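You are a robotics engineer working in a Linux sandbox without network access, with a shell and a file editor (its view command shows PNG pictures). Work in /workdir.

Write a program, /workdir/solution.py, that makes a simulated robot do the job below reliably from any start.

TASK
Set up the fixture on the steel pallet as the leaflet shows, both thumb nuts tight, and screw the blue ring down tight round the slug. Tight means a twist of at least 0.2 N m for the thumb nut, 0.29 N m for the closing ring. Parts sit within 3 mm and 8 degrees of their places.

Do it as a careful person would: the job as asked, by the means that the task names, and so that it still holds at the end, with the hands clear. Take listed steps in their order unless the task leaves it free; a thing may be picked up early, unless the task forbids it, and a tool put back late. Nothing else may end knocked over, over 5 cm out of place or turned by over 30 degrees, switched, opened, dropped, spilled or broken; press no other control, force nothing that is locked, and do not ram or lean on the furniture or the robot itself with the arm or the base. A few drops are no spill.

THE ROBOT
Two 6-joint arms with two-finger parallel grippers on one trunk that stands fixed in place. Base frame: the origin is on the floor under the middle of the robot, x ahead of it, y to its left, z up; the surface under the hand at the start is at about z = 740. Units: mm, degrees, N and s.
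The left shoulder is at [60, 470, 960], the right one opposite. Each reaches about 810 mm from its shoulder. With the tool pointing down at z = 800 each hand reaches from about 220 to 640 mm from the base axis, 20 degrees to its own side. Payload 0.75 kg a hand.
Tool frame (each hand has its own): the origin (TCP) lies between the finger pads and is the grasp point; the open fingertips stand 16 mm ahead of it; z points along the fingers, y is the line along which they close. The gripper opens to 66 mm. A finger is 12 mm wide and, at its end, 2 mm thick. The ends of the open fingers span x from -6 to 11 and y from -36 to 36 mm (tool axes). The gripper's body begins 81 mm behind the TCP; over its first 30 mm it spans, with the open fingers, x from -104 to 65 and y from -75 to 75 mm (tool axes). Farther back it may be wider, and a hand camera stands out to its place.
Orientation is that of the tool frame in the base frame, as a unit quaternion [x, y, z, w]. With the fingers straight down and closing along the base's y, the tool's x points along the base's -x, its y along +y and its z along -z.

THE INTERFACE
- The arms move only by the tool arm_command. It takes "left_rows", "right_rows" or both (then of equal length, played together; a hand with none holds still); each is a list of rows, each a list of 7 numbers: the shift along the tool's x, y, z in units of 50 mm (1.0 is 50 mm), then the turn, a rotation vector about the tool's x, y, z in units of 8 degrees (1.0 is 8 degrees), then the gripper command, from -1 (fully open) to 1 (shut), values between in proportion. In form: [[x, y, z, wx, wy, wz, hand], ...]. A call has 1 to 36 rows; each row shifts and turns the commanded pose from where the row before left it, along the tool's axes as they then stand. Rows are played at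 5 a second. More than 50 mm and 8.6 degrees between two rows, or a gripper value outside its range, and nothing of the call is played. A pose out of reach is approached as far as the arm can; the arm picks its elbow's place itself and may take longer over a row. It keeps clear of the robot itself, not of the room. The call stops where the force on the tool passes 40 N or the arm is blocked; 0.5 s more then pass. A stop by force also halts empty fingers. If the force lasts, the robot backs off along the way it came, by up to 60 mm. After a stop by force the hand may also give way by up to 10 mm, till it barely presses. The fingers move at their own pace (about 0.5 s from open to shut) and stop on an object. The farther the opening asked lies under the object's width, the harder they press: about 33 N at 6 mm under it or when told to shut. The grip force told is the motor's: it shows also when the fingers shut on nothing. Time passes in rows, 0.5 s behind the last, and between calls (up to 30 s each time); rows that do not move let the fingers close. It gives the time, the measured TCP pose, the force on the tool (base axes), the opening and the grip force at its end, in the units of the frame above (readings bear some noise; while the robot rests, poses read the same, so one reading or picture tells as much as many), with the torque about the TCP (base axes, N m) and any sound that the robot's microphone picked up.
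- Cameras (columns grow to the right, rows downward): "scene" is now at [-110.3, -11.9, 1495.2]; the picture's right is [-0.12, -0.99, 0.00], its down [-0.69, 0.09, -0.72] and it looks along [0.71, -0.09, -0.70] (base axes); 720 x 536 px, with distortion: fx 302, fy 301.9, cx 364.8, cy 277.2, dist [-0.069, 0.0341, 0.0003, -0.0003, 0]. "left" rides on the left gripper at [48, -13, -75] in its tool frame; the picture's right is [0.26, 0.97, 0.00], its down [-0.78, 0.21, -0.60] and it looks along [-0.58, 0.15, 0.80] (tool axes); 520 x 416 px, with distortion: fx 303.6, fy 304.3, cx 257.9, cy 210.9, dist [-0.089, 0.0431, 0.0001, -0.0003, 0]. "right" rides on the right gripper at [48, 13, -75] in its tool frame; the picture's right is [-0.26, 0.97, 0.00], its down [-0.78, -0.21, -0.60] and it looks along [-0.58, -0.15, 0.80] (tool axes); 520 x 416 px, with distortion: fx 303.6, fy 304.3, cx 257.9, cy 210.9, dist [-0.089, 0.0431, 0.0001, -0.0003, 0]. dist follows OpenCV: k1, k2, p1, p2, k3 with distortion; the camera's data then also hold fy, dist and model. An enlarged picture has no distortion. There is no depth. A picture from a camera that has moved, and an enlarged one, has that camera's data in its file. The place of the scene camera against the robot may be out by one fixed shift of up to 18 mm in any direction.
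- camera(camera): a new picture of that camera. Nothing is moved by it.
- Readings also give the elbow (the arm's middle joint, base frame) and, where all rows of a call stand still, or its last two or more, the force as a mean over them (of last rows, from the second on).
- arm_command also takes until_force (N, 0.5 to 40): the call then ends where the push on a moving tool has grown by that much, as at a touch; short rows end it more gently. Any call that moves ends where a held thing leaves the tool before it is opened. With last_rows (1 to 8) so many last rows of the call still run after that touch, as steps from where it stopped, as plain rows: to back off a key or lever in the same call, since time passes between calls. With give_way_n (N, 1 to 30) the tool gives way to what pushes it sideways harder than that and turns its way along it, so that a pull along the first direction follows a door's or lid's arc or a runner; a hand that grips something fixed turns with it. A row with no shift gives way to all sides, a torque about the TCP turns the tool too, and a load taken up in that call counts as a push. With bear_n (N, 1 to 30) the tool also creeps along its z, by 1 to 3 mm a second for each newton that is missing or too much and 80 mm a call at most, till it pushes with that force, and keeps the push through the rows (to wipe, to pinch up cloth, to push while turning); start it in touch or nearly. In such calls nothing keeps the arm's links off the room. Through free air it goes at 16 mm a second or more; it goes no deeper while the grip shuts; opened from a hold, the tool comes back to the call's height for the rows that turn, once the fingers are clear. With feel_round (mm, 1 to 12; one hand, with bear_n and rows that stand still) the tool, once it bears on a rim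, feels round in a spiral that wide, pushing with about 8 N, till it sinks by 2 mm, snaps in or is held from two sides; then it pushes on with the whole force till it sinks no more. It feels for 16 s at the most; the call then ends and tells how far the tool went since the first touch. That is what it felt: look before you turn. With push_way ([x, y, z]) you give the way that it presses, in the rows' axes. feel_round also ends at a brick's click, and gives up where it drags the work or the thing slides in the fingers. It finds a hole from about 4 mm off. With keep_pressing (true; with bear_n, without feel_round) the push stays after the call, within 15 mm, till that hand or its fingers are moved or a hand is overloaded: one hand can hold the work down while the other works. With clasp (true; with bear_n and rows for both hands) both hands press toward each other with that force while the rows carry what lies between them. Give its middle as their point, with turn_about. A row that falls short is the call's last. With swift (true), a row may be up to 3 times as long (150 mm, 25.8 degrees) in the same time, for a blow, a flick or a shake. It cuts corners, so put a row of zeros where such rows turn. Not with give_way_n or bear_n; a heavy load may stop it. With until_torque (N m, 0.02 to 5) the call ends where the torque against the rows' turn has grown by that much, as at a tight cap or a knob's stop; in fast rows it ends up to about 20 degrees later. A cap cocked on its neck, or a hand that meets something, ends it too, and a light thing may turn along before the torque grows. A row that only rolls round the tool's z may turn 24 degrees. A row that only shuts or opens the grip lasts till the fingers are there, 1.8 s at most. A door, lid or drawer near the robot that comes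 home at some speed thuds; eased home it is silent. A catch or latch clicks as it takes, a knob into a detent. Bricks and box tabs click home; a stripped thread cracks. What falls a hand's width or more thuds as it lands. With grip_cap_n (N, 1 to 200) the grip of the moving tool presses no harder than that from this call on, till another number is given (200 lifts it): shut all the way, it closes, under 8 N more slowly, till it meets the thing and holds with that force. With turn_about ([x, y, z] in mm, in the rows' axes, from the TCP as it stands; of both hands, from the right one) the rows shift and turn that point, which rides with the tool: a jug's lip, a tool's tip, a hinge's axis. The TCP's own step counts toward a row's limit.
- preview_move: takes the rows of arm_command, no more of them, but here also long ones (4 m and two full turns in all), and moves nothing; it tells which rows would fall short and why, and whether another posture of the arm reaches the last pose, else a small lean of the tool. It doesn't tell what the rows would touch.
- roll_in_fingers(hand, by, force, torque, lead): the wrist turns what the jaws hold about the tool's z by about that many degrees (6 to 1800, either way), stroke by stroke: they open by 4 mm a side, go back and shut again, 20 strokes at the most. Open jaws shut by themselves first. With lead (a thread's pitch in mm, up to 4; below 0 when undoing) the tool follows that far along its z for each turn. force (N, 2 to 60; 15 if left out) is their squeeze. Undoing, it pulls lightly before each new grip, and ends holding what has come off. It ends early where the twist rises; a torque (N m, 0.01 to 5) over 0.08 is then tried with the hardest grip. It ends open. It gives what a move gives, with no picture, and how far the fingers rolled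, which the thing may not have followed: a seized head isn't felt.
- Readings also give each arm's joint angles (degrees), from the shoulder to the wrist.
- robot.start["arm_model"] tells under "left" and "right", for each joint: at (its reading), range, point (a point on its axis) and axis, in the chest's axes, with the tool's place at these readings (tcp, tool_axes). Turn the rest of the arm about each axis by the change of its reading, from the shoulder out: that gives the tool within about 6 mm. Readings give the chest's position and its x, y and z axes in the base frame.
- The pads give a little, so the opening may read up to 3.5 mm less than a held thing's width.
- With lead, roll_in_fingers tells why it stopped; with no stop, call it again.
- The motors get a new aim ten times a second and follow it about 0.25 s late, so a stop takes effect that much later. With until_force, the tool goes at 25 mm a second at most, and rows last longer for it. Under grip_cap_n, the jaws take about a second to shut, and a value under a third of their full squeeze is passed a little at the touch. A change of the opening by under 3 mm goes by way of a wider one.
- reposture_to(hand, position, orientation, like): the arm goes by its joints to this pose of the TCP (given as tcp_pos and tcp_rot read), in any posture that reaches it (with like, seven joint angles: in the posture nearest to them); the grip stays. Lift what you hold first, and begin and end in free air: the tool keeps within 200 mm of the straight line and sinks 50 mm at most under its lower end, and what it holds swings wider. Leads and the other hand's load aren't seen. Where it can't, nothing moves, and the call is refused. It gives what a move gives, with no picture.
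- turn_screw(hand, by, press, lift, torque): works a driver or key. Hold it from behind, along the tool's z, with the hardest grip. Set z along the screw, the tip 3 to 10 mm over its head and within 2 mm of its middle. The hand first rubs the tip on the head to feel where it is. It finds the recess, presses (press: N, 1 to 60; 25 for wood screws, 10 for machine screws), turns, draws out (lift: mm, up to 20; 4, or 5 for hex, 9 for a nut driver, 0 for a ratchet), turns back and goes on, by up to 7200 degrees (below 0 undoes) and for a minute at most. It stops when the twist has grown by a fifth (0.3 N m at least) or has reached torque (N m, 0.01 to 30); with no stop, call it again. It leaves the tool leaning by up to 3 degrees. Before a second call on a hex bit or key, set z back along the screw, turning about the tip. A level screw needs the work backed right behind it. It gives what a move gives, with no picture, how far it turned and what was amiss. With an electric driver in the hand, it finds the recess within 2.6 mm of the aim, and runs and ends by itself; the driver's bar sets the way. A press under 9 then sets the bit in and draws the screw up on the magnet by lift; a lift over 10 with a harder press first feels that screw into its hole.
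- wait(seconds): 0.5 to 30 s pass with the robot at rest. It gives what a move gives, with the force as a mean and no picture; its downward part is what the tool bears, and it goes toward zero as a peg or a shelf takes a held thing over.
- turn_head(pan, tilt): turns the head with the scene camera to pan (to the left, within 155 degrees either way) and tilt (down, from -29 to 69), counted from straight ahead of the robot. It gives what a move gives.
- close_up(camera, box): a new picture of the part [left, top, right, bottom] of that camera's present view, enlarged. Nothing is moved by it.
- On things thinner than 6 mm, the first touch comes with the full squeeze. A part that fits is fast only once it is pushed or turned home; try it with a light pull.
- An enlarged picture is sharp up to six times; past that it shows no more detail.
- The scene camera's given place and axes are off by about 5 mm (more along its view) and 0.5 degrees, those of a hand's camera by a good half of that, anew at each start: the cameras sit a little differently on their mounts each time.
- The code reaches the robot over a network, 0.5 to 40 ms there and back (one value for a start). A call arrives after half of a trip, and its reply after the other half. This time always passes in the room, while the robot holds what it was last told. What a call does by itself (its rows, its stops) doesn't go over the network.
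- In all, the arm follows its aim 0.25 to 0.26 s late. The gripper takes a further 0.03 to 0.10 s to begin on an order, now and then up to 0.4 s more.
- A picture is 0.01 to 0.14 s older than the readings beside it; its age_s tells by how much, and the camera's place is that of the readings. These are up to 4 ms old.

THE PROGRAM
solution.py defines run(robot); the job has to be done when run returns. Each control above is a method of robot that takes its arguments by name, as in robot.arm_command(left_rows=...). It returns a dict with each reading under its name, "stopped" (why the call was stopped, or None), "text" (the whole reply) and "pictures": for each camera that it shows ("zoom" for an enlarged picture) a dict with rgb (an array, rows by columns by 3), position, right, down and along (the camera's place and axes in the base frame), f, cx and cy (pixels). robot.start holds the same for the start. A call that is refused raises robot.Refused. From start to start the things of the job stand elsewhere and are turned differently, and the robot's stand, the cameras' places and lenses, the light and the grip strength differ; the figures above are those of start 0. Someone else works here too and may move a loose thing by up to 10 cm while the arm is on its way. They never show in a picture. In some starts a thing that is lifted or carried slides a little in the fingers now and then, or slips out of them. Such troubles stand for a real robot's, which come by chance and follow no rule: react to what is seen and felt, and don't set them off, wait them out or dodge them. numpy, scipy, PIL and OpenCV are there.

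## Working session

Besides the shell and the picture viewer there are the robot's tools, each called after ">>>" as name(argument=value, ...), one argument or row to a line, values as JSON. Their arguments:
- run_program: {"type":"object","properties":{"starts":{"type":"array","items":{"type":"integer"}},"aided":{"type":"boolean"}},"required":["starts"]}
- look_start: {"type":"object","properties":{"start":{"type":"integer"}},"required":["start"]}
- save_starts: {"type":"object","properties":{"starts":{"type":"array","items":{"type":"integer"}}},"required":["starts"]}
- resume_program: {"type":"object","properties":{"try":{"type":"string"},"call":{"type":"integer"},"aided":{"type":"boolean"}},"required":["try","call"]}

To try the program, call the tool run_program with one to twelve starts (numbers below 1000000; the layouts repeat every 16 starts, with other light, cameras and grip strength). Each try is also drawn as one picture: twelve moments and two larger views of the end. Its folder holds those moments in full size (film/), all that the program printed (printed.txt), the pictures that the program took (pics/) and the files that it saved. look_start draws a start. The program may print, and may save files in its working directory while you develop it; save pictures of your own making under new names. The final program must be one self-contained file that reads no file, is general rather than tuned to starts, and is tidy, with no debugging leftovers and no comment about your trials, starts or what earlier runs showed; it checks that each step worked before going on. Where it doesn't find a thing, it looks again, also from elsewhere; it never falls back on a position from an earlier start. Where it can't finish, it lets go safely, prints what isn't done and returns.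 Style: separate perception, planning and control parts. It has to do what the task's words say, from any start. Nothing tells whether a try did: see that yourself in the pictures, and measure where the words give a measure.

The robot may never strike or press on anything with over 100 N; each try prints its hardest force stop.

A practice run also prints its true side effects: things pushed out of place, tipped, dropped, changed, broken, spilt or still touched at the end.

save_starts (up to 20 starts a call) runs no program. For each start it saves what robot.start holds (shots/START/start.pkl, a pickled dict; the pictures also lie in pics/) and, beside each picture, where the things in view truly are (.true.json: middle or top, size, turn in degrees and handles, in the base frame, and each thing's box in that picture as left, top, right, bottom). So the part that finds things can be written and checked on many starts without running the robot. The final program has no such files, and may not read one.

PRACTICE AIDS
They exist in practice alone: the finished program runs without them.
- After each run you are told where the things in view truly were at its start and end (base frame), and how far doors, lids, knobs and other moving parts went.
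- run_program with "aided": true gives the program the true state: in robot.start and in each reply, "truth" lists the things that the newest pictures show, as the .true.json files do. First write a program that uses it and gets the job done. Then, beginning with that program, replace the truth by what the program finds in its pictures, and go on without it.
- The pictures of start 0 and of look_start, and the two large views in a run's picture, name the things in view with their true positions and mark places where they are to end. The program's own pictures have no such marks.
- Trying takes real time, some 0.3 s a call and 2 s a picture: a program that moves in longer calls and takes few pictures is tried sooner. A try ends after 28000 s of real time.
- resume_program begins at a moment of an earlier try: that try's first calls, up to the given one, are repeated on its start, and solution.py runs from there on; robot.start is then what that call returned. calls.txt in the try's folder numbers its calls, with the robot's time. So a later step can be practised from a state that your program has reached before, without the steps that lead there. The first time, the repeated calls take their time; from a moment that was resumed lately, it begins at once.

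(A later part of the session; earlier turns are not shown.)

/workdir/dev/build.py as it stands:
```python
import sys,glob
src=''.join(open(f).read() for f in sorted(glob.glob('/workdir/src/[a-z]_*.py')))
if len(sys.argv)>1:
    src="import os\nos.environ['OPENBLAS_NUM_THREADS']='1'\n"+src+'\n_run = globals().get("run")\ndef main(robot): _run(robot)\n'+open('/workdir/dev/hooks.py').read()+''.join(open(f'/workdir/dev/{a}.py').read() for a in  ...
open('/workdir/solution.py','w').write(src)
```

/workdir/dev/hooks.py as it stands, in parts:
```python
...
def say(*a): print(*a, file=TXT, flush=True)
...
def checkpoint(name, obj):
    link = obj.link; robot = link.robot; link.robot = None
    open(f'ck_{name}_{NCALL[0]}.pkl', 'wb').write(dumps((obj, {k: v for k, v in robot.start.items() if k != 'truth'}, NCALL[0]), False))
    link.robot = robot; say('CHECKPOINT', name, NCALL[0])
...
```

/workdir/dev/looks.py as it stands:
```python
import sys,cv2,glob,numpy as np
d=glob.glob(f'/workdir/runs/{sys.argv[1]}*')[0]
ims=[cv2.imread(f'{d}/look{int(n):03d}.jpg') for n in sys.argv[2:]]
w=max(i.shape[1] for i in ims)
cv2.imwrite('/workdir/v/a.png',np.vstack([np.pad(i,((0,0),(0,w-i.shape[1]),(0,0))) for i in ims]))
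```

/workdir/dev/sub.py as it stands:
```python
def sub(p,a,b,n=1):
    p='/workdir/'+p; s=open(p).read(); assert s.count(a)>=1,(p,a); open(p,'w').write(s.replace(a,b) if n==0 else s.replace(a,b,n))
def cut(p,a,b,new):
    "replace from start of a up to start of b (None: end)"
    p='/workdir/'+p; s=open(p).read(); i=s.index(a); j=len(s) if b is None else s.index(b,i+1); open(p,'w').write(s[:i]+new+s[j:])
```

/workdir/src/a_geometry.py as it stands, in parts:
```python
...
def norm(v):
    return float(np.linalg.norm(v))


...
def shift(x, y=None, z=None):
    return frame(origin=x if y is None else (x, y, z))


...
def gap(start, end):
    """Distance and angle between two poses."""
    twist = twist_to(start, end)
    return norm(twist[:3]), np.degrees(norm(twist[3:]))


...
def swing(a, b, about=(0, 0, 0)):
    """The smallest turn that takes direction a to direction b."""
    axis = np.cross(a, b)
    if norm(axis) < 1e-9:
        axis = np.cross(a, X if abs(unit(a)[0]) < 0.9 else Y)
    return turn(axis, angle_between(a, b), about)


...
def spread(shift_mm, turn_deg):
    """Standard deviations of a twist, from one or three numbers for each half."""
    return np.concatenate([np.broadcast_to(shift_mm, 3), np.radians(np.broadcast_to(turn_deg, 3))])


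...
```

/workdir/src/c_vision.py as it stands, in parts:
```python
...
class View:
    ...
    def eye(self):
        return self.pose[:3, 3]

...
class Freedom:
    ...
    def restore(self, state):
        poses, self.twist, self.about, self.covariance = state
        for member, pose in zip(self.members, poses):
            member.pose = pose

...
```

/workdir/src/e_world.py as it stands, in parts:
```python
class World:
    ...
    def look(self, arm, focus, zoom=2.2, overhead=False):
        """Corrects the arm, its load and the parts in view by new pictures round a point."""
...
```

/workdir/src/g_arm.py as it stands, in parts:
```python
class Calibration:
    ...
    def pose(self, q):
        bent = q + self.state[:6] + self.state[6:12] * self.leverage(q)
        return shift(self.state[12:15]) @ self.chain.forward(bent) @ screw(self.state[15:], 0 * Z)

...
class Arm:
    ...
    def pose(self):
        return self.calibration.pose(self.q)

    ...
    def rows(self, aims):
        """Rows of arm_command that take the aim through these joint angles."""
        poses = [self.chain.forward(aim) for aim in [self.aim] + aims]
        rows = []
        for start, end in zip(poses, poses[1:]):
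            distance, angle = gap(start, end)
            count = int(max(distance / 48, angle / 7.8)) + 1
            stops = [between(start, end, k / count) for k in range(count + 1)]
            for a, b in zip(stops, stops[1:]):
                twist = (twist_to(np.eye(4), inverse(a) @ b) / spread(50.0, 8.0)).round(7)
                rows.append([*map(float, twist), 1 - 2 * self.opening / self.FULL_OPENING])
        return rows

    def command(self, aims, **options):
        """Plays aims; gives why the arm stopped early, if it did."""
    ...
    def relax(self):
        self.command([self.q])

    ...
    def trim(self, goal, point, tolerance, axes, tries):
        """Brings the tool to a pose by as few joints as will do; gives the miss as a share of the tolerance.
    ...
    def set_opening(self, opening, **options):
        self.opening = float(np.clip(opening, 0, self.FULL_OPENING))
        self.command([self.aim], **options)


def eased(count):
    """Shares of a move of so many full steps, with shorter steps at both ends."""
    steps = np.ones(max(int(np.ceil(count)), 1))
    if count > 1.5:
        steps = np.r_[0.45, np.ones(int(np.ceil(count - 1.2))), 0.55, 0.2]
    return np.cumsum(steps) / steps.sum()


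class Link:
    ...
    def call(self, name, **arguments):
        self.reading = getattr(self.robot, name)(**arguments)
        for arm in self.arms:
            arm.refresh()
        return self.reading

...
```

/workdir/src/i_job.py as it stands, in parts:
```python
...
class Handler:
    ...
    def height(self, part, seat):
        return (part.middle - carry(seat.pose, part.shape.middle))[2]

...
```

>>> resume_program(
  try="012_start3",
  call=138,
  aided=true,
)

```text
start 3: the program ran to its end; ended at 211 s after 28 calls; force stops 0; side effects: fx nut1 is still touched; picture: runs/013_start3/film.png
truly, at the start (base frame, mm): dowel pin middle [308.0, 190.0, 778.0], turned 180.0 degrees; dowel pin middle [443.0, -64.0, 778.0], turned 172.0 degrees; riser plate middle [409.0, 323.0, 765.0], turned -99.0 degrees; chuck body middle [555.0, 125.0, 776.0], turned -80.0 degrees; soft jaw middle [400.0, -85.0, 777.0], turned -90.0 degrees; soft jaw middle [400.0, -160.0, 777.0], turned -90.0 degrees; slim aluminium slug middle [295.0, 109.0, 787.0], turned -136.0 degrees; thumb nut middle [536.0, -202.0, 766.0], turned 107.0 degrees; thumb nut middle [452.0, -105.0, 766.0], turned 51.0 degrees; closing ring middle [294.0, 3.0, 773.0], turned -180.0 degrees; steel pallet middle [400.0, 50.0, 792.0], turned -90.0 degrees; fixture kit board middle [410.0, 50.0, 759.0], turned -90.0 degrees; knurled collet nut middle [490.0, 430.0, 752.0], turned 90.0 degrees; white banded end mill middle [509.0, 499.0, 781.0], turned -90.0 degrees; knurled collet nut middle [556.0, 430.0, 752.0], turned 90.0 degrees
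truly, at the end (base frame, mm): dowel pin middle [400.0, 12.0, 784.0], turned 135.0 degrees; dowel pin middle [400.0, 88.0, 784.0], turned -175.0 degrees; riser plate middle [401.0, 49.0, 787.0], turned 90.0 degrees; chuck body middle [401.0, 49.0, 812.0], turned -90.0 degrees; soft jaw middle [400.0, -85.0, 777.0], turned -90.0 degrees; soft jaw middle [400.0, -160.0, 777.0], turned -90.0 degrees; slim aluminium slug middle [295.0, 109.0, 787.0], turned -135.0 degrees; thumb nut middle [536.0, -202.0, 766.0], turned 107.0 degrees; thumb nut middle [400.0, -12.0, 822.0], turned 54.0 degrees; closing ring middle [294.0, 3.0, 773.0], turned -180.0 degrees; steel pallet middle [400.0, 50.0, 792.0], turned -90.0 degrees; fixture kit board middle [410.0, 50.0, 759.0], turned -90.0 degrees; white banded end mill middle [509.0, 499.0, 781.0], turned -90.0 degrees; knurled collet nut middle [490.0, 430.0, 752.0], turned 90.0 degrees; yellow collet middle [509.0, 551.0, 760.0], turned -90.0 degrees; yellow banded spot drill middle [557.0, 499.0, 781.0], turned -90.0 degrees
real 224 cpu 5
```

```bash
cd /workdir; cat runs/013*/log.txt | cut -c1-900
```

```text
PLAN right 0.08538835393007231 0 0 [ 446.32 -103.18  766.69]
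   look1 c142 t189 r d [-5.1 -4.7 -3.3  2.3 -0.8 -5.1] q0.77 nut0.78 1.0s
   look2 c145 t193 r d [ 0.1 -0.1 -0.2  0.1 -0.1 -0.1] q0.80 nut0.85 0.2s
   look3 c151 t199 r d [ 0.4 -0.6  1.7  0.3 -0.2 -0.2] q0.80 nut0.88 hold [-0.2 -0.1 -0.7  0.6 -0.5  0. ] 0.7s
   look4 c155 t201 r d [-0.3 -0.4 -0.2 -0.   0.  -0. ] q0.82 nut0.88 hold [-0.  -0.1  0.   0.2  0.1 -0. ] 0.5s
miss 0.9966887223053025
height 13.176242465020323 [-0.54  0.14] [4.7, 5.6, -0.4]
   look5 c161 t207 r d [ 0.2  0.2  0.4  0.1 -0.1 -0. ] q0.85 nut0.89 hold [ 0.1 -0.  -0.   0.2  0.3 -0. ] 0.5s
height 13.592173020424525 [-0.28  0.23]
height 7.331415701904348 [1.06 0.92] [-1.5, -1.4, 19.1]
   look6 c165 t210 r d [-0.3  0.1 -0.4 -0.   0.   0. ] q0.83 pin0.00 nut0.89 hold [ 1.7  0.  -2.   0.3 -0.1  0. ] 0.5s
height 8.902142048617861 [-0.47 -0.16]
   CALL 166 camera {'camera': 'scene'} | taken
[{'name': 'thumb nut', 'centre': [536.0, -202.0, 766.0], 'size': [26.0, 26.0, 17.0], 'yaw': 107.0, 'tilt': 0, 'foot_top_z': [758.0, 775.0]}, {'name': 'thumb nut', 'centre': [400.0, -12.0, 822.0], 'size': [26.0, 26.0, 17.0], 'yaw': 54.0, 'tilt': 0, 'foot_top_z': [813.0, 830.0]}]
CHECKPOINT nut 166
```

```bash
cd /workdir; cat > dev/e9.py <<'E'

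def tr(robot, name):
    r = robot.camera(camera='scene'); return [(t['centre'], t['yaw'], t['tilt']) for t in r['truth'] if name in t['name']]
def main(robot):
    job = restore('/workdir/runs/013_start3/ck_nut_166.pkl', robot); w = job.world; h = job.handler
    arm, part, seat, end = job.x
    arm.relax()
    for k in range(5):
        r = job.link.call('roll_in_fingers', hand=arm.side, by=720, force=20, torque=0.3, lead=1.25)
        say(r['t'], r[arm.side + '_tcp_pos'], r[arm.side + '_joint angles'], r[arm.side + '_gripper_width'], tr(robot, 'thumb')[1], [k for k in r if not k.startswith(('left', 'right'))])
        if 'tight' in r['text'] or r['stopped']: break
    checkpoint('nut', job)
E
python3 dev/build.py e9
```

```text
(no output)
```

>>> resume_program(
  try="013_start3",
  call=166,
  aided=true,
)

```text
start 3: the program ran to its end; ended at 365 s after 7 calls; force stops 0; side effects: none; picture: runs/014_start3/film.png
truly, at the start (base frame, mm): dowel pin middle [308.0, 190.0, 778.0], turned 180.0 degrees; dowel pin middle [443.0, -64.0, 778.0], turned 172.0 degrees; riser plate middle [409.0, 323.0, 765.0], turned -99.0 degrees; chuck body middle [555.0, 125.0, 776.0], turned -80.0 degrees; soft jaw middle [400.0, -85.0, 777.0], turned -90.0 degrees; soft jaw middle [400.0, -160.0, 777.0], turned -90.0 degrees; slim aluminium slug middle [295.0, 109.0, 787.0], turned -136.0 degrees; thumb nut middle [536.0, -202.0, 766.0], turned 107.0 degrees; thumb nut middle [452.0, -105.0, 766.0], turned 51.0 degrees; closing ring middle [294.0, 3.0, 773.0], turned -180.0 degrees; steel pallet middle [400.0, 50.0, 792.0], turned -90.0 degrees; fixture kit board middle [410.0, 50.0, 759.0], turned -90.0 degrees; knurled collet nut middle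 [490.0, 430.0, 752.0], turned 90.0 degrees; white banded end mill middle [509.0, 499.0, 781.0], turned -90.0 degrees; knurled collet nut middle [556.0, 430.0, 752.0], turned 90.0 degrees
truly, at the end (base frame, mm): dowel pin middle [401.0, 13.0, 784.0], turned 147.0 degrees; dowel pin middle [401.0, 89.0, 784.0], turned -169.0 degrees; riser plate middle [401.0, 51.0, 787.0], turned 90.0 degrees; chuck body middle [401.0, 51.0, 812.0], turned -89.0 degrees; soft jaw middle [400.0, -85.0, 777.0], turned -90.0 degrees; soft jaw middle [400.0, -160.0, 777.0], turned -90.0 degrees; slim aluminium slug middle [295.0, 109.0, 787.0], turned -135.0 degrees; thumb nut middle [536.0, -202.0, 766.0], turned 107.0 degrees; thumb nut middle [401.0, -11.0, 821.0], turned 139.0 degrees; closing ring middle [294.0, 3.0, 773.0], turned -180.0 degrees; steel pallet middle [401.0, 51.0, 792.0], turned -90.0 degrees; fixture kit board middle [410.0, 50.0, 759.0], turned -90.0 degrees; white banded end mill middle [509.0, 499.0, 781.0], turned -90.0 degrees; knurled collet nut middle [490.0, 430.0, 752.0], turned 90.0 degrees; yellow collet middle [509.0, 551.0, 760.0], turned -90.0 degrees; yellow banded spot drill middle [557.0, 499.0, 781.0], turned -90.0 degrees
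real 308 cpu 1
```

```bash
cd /workdir; cat runs/014*/log.txt | cut -c1-900
```

```text
   CALL 168 roll_in_fingers {'hand': 'right', 'by': 720, 'force': 20, 'torque': 0.3, 'lead': 1.25} | t: 274.4 / fingers rolled: 143.0 / strokes: 5
   CALL 169 camera {'camera': 'scene'} | taken
274.4 [407.2, -13.9, 818.9] [53.8, 56.6, 0.0, 44.3, -3.1, 80.5, 159.7] 65.6 ([400.0, -12.0, 822.0], -91.0, 0) ['stopped', 'text', 't', 'chest position', 'chest axes', 'head pan, tilt', 'fingers rolled', 'strokes', 'truth', 'pictures']
   CALL 170 roll_in_fingers {'hand': 'right', 'by': 720, 'force': 20, 'torque': 0.3, 'lead': 1.25} | t: 339.8 / fingers rolled: 144.0 / strokes: 3
   CALL 171 camera {'camera': 'scene'} | taken
339.8 [408.1, -17.3, 834.9] [53.5, 53.7, 0.0, 47.0, -3.0, 79.7, 144.7] 65.7 ([401.0, -12.0, 821.0], 123.0, 0) ['stopped', 'text', 't', 'chest position', 'chest axes', 'head pan, tilt', 'fingers rolled', 'strokes', 'truth', 'pictures']
   CALL 172 roll_in_fingers {'hand': 'right', 'by': 720, 'force': 20, 'torque': 0.3, 'lead': 1.25} | t: 365.1 / fingers rolled: 0.0 / strokes: 0 / stopped: the grip shut on nothing
   CALL 173 camera {'camera': 'scene'} | taken
365.1 [408.3, -20.8, 843.7] [53.2, 53.6, 0.0, 45.3, -2.8, 82.5, 49.1] 0.3 ([401.0, -11.0, 821.0], 139.0, 0) ['stopped', 'text', 't', 'chest position', 'chest axes', 'head pan, tilt', 'fingers rolled', 'strokes', 'truth', 'pictures']
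CHECKPOINT nut 173
```

```bash
cd /workdir
cd dev; python3 - <<'E'
from sub import *
sub('src/g_arm.py',"""        for start, end in zip(poses, poses[1:]):
            distance, angle = gap(start, end)
            count = int(max(distance / 48, angle / 7.8)) + 1
""","""        for start, end in zip(poses, poses[1:]):
            distance, angle = gap(start, end)
            rolls = distance < 1e-6 and norm(start[:3, 2] - end[:3, 2]) < 1e-8
            count = int(max(distance / 48, angle / (23.5 if rolls else 7.8))) + 1
""")
E
cd ..; cat > dev/e9.py <<'E'

def tr(robot, name):
    r = robot.camera(camera='scene'); return [(t['centre'], t['yaw'], t['tilt']) for t in r['truth'] if name in t['name']]
def main(robot):
    job = restore('/workdir/runs/013_start3/ck_nut_166.pkl', robot); w = job.world; h = job.handler
    arm, part, seat, end = job.x; R = job.link
    say(arm.chain.lengths)
    arm.relax(); arm.load = None; part.pose = shift(0, 0, 7) @ end; part.sigma = spread((.3, .3, 2), .5)
    arm.set_opening(36)
    e5 = np.eye(6)[5]
    def st(tag): r = R.reading; say(tag, r['t'], 'q5', round(arm.q[5], 1), 'off', (arm.pose[:3, 3] - part.pose[:3, 3]), r[arm.side + '_contact_force'], r[arm.side + '_torque'], r[arm.side + '_gripper_width'], r[arm.side + '_gripper_force'])
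    def roll(to, step, **kw):
        n = int(abs(to - arm.aim[5]) / step) + 1
        return arm.command([arm.aim + e5 * s * (to - arm.aim[5]) for s in eased(n)], **kw)
    for k in range(10):
        roll(-150, 22); st('back')
        w.look(arm, part.middle); say('height', h.height(part, seat))
        goal = swing(arm.pose[:3, 2], -Z, arm.pose[:3, 3]) @ arm.pose; goal[:3, 3] = part.pose[:3, 3] + 21 * Z
        arm.trim(goal, 10 * Z, spread((0.7, 0.7, 1.3), (0.8, 0.8, 5)), np.eye(3), 4); st('trim')
        arm.set_opening(0, grip_cap_n=15); st('grip'); arm.relax()
        stopped = roll(150, 22, until_torque=0.15); st('turn')
        say(tr(robot, 'thumb')[1])
        if stopped: break
        arm.relax(); arm.set_opening(36)
    checkpoint('nut', job)
    arm.relax(); arm.set_opening(0, grip_cap_n=200); st('grip')
    for k in range(8):
        arm.command([arm.aim + e5 * 1.0]); st('inc')
    say(tr(robot, 'thumb')[1])
E
python3 dev/build.py e9
```

```text
(no output)
```

>>> resume_program(
  try="013_start3",
  call=166,
  aided=true,
)

```text
start 3: the program ran to its end; ended at 348 s after 111 calls; force stops 0; side effects: fx nut1 is still touched; picture: runs/015_start3/film.png
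truly, at the start (base frame, mm): dowel pin middle [308.0, 190.0, 778.0], turned 180.0 degrees; dowel pin middle [443.0, -64.0, 778.0], turned 172.0 degrees; riser plate middle [409.0, 323.0, 765.0], turned -99.0 degrees; chuck body middle [555.0, 125.0, 776.0], turned -80.0 degrees; soft jaw middle [400.0, -85.0, 777.0], turned -90.0 degrees; soft jaw middle [400.0, -160.0, 777.0], turned -90.0 degrees; slim aluminium slug middle [295.0, 109.0, 787.0], turned -136.0 degrees; thumb nut middle [536.0, -202.0, 766.0], turned 107.0 degrees; thumb nut middle [452.0, -105.0, 766.0], turned 51.0 degrees; closing ring middle [294.0, 3.0, 773.0], turned -180.0 degrees; steel pallet middle [400.0, 50.0, 792.0], turned -90.0 degrees; fixture kit board middle [410.0, 50.0, 759.0], turned -90.0 degrees; knurled collet nut middle [490.0, 430.0, 752.0], turned 90.0 degrees; white banded end mill middle [509.0, 499.0, 781.0], turned -90.0 degrees; knurled collet nut middle [556.0, 430.0, 752.0], turned 90.0 degrees
truly, at the end (base frame, mm): dowel pin middle [400.0, 12.0, 784.0], turned 134.0 degrees; riser plate middle [401.0, 49.0, 787.0], turned 90.0 degrees; chuck body middle [400.0, 49.0, 812.0], turned -90.0 degrees; soft jaw middle [400.0, -85.0, 777.0], turned -90.0 degrees; soft jaw middle [400.0, -160.0, 777.0], turned -90.0 degrees; slim aluminium slug middle [295.0, 109.0, 787.0], turned -136.0 degrees; thumb nut middle [536.0, -202.0, 766.0], turned 107.0 degrees; thumb nut middle [400.0, -12.0, 814.0], turned 115.0 degrees; closing ring middle [294.0, 3.0, 773.0], turned -180.0 degrees; steel pallet middle [400.0, 50.0, 792.0], turned -90.0 degrees; fixture kit board middle [410.0, 50.0, 759.0], turned -90.0 degrees; white banded end mill middle [509.0, 499.0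, 781.0], turned -90.0 degrees; knurled collet nut middle [490.0, 430.0, 752.0], turned 90.0 degrees; yellow collet middle [509.0, 551.0, 760.0], turned -90.0 degrees; yellow banded spot drill middle [557.0, 499.0, 781.0], turned -90.0 degrees; knurled collet nut middle [556.0, 430.0, 752.0], turned 90.0 degrees
real 252 cpu 8
```

```bash
cd /workdir; cat runs/015*/log.txt | grep -v 'camera {' | cut -c1-400
```

```text
(305.8092379245598, 300.02494896258213, 199.72415978043313)
back 214.8 q5 -149.5 off [ 2.04  3.96 23.71] [0.9, 0.8, -0.7] [0.1, -0.05, 0.02] 35.4 0.1
   look1 c171 t215 r d [ 2.8  0.6  0.1  0.7 -0.1 -0.4] q0.77 nut0.83 pin0.89 1.0s
height 8.345140466132193
trim 217.2 q5 -149.0 off [ 0.3   0.16 21.09] [1.9, 3.0, 0.0] [-0.07, 0.06, 0.02] 35.4 0.0
grip 218.7 q5 -149.1 off [ 1.11  0.3  22.77] [-2.6, -3.5, -0.6] [0.04, -0.06, 0.02] 25.0 12.5
turn 223.2 q5 149.7 off [ 0.88  1.6  25.01] [0.4, 0.8, 0.1] [-0.01, 0.06, -0.02] 25.0 12.8
([401.0, -12.0, 826.0], -162.0, 0)
back 228.6 q5 -149.6 off [ 2.28  1.14 26.35] [2.3, 2.1, -0.4] [-0.08, 0.06, -0.01] 36.2 0.0
   look2 c181 t229 r d [-0.1  0.  -0.1  0.   0.   0. ] q0.80 nut0.82 pin0.93 0.7s
height 8.95256944308403
trim 231.8 q5 -149.0 off [ 0.23  0.72 22.42] [0.9, 1.1, 0.2] [-0.11, 0.09, -0.02] 36.2 0.0
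grip 233.1 q5 -149.0 off [ 0.35  0.42 22.7 ] [-4.3, -6.6, 0.1] [0.11, -0.15, 0.03] 25.4 11.6
turn 237.5 q5 149.4 off [-0.13  0.63 22.32] [5.1, 6.1, 1.8] [-0.08, 0.12, 0.02] 25.4 12.3
([400.0, -12.0, 821.0], -100.0, 0)
back 243.2 q5 -149.9 off [ 0.54 -0.66 21.99] [-0.6, -1.6, -0.3] [0.02, 0.01, 0.02] 36.3 0.1
   look3 c192 t243 r d [ 0.  -0.   0.1  0.  -0.  -0. ] q0.81 nut0.85 0.7s
height 8.326552931450237
trim 245.2 q5 -149.6 off [ 0.77  0.13 21.98] [2.5, 2.8, -0.4] [-0.01, 0.0, 0.02] 36.3 0.1
grip 246.5 q5 -149.6 off [ 0.66  0.01 21.96] [2.5, 5.6, 1.1] [-0.06, 0.02, 0.02] 25.4 12.8
turn 250.9 q5 149.3 off [-0.04  0.83 21.2 ] [3.1, 3.6, 0.2] [-0.08, 0.02, 0.03] 25.4 12.7
([400.0, -12.0, 820.0], -39.0, 0)
back 256.3 q5 -149.8 off [ 1.2   0.29 23.1 ] [-2.7, -2.6, -0.7] [0.02, 0.0, 0.01] 36.4 0.1
   look4 c202 t256 r d [ 0.1  0.1  0.1  0.  -0.  -0. ] q0.81 nut0.82 pin0.95 0.5s
height 7.329353817024412
trim 259.4 q5 -149.1 off [ 0.66  0.41 21.97] [3.3, 6.0, -0.2] [-0.04, 0.03, 0.01] 36.4 0.0
grip 260.7 q5 -149.1 off [ 0.32  0.15 22.11] [-1.4, -2.4, 1.0] [0.03, -0.12, 0.0] 25.2 12.3
turn 265.1 q5 149.6 off [ 0.28  1.29 22.33] [-5.3, -5.4, 0.6] [0.13, -0.1, 0.05] 25.2 12.4
([400.0, -12.0, 819.0], 27.0, 0)
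back 271.2 q5 -150.0 off [ 1.55  0.9  22.63] [3.5, 4.5, 0.2] [-0.1, 0.04, -0.01] 36.5 0.1
   look5 c213 t271 r d [-0.1  0.1 -0.1  0.   0.   0.1] q0.80 nut0.85 pin0.93 0.6s
height 6.158357255534838
trim 275.3 q5 -149.2 off [ 0.38 -0.32 22.78] [-4.7, -5.8, -1.1] [0.1, -0.11, 0.0] 36.5 0.0
grip 276.8 q5 -149.1 off [-0.05  0.13 23.1 ] [-4.0, -5.3, 0.7] [0.11, 0.06, 0.02] 24.9 12.7
turn 281.3 q5 149.6 off [-0.11  1.13 23.1 ] [-2.4, -2.4, -4.0] [0.11, 0.02, 0.06] 24.4 14.6
([400.0, -12.0, 818.0], 97.0, 0)
back 286.7 q5 -149.9 off [ 0.37 -0.   23.39] [-0.2, -0.3, -0.4] [-0.05, 0.02, 0.0] 35.4 0.0
   look6 c225 t287 r d [-0.  -0.1  0.  -0.   0.  -0.1] q0.80 nut0.80 pin0.95 0.9s
height 5.2041736897128885
trim 290.4 q5 -149.1 off [ 0.54  0.8  20.03] [3.1, 3.2, -1.3] [0.06, -0.06, 0.01] 35.4 0.1
grip 291.8 q5 -149.1 off [ 0.75  0.32 20.07] [4.8, 3.9, -0.2] [0.01, -0.06, 0.03] 24.8 13.0
turn 296.2 q5 149.2 off [-0.04  1.47 19.96] [-1.7, -2.5, -0.3] [0.08, 0.01, 0.05] 24.9 12.9
([400.0, -12.0, 817.0], 158.0, 0)
back 301.6 q5 -150.0 off [ 0.64  0.46 18.84] [0.6, 0.4, -0.3] [0.02, -0.11, 0.01] 36.0 0.0
   look7 c236 t302 r d [ 0.1  0.2  0.1  0.1 -0.   0.1] q0.82 nut0.82 pin0.97 0.6s
height 3.9430591948387246
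trim 306.9 q5 -149.0 off [-0.81 -0.96 19.18] [-0.1, -0.5, -0.4] [-0.07, 0.01, -0.02] 36.0 0.0
grip 308.2 q5 -149.0 off [-0.32 -0.14 19.38] [0.4, 0.3, 0.1] [0.15, -0.02, 0.04] 24.7 12.5
turn 313.2 q5 149.4 off [-0.32 -0.02 19.16] [3.9, 5.7, 2.2] [-0.05, 0.09, 0.03] 24.8 16.5
([400.0, -12.0, 816.0], -141.0, 0)
back 318.6 q5 -150.0 off [ 0.04 -1.12 20.02] [-4.9, -6.5, -0.6] [0.07, -0.11, 0.0] 36.0 0.0
   look8 c249 t319 r d [ 0.1 -0.  -0.2 -0.  -0.   0.1] q0.82 nut0.84 pin0.97 0.6s
height 2.8367546092268867
trim 320.5 q5 -149.7 off [ 0.15 -0.31 21.62] [2.6, 4.7, 0.3] [-0.1, 0.12, 0.02] 36.0 0.0
grip 321.8 q5 -149.7 off [-0.31  0.06 22.59] [-2.5, -3.2, 1.1] [0.06, 0.09, -0.03] 24.9 12.4
turn 326.3 q5 149.4 off [-0.11  0.4  22.08] [1.6, 2.5, 0.5] [-0.07, 0.13, 0.04] 24.7 12.7
([400.0, -12.0, 815.0], -81.0, 0)
back 331.7 q5 -150.0 off [ 0.64 -0.54 23.01] [4.0, 5.6, 1.1] [-0.08, 0.07, 0.01] 35.9 0.1
   look9 c259 t332 r d [ 0.2  0.1 -0.   0.  -0.  -0. ] q0.82 nut0.85 pin0.96 0.5s
height 1.9172410149162715
trim 335.7 q5 -149.0 off [ 1.02  0.33 22.43] [2.4, 2.7, 0.3] [-0.1, 0.04, 0.01] 35.9 0.0
grip 337.0 q5 -149.0 off [ 1.    0.49 22.42] [1.0, 0.6, 1.4] [-0.1, -0.04, 0.03] 24.7 16.6
   CALL 265 arm_command {'until_torque': 0.15} | t: 340.2 / right joints allow a turn about the tool's z of: [160.0, -180.0] / stopped in row 10 (right hand): the torque grew by the amount asked; the commanded pose is now the measured one
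turn 340.2 q5 10.5 off [-2.44 -1.55 21.88] [3.0, 4.7, 7.5] [-0.11, 0.17, -0.11] 25.0 14.7
([400.0, -12.0, 814.0], 116.0, 0)
CHECKPOINT nut 266
grip 342.2 q5 10.1 off [-2.46 -1.41 21.89] [-1.4, -0.4, 2.1] [0.05, 0.21, 0.01] 24.2 31.4
inc 343.0 q5 10.1 off [-2.35 -1.29 22.01] [-2.3, -4.0, 0.7] [0.11, 0.19, 0.08] 24.2 32.4
inc 343.7 q5 10.7 off [-2.32 -1.19 21.99] [0.9, 3.0, 1.8] [-0.12, 0.14, 0.2] 24.2 31.0
inc 344.4 q5 11.6 off [-2.24 -1.04 21.97] [-4.0, -5.6, 0.0] [-0.03, 0.09, 0.27] 24.2 31.6
inc 345.1 q5 12.4 off [-2.21 -1.03 21.99] [0.4, -0.9, -0.2] [-0.08, 0.13, 0.28] 24.2 32.0
inc 345.9 q5 13.7 off [-2.19 -1.08 21.93] [4.2, 4.1, 3.4] [-0.08, 0.16, 0.31] 24.2 32.0
inc 346.6 q5 14.6 off [-2.14 -1.07 21.88] [3.7, 7.4, 5.1] [-0.11, 0.17, 0.32] 24.2 32.3
inc 347.3 q5 15.3 off [-1.93 -1.04 21.67] [4.4, 5.6, 4.9] [-0.1, 0.21, 0.34] 24.2 32.3
inc 348.0 q5 16.0 off [-1.98 -0.96 21.72] [1.9, 0.7, 0.5] [0.0, -0.04, 0.42] 24.2 31.9
([400.0, -12.0, 814.0], 115.0, 0)
```

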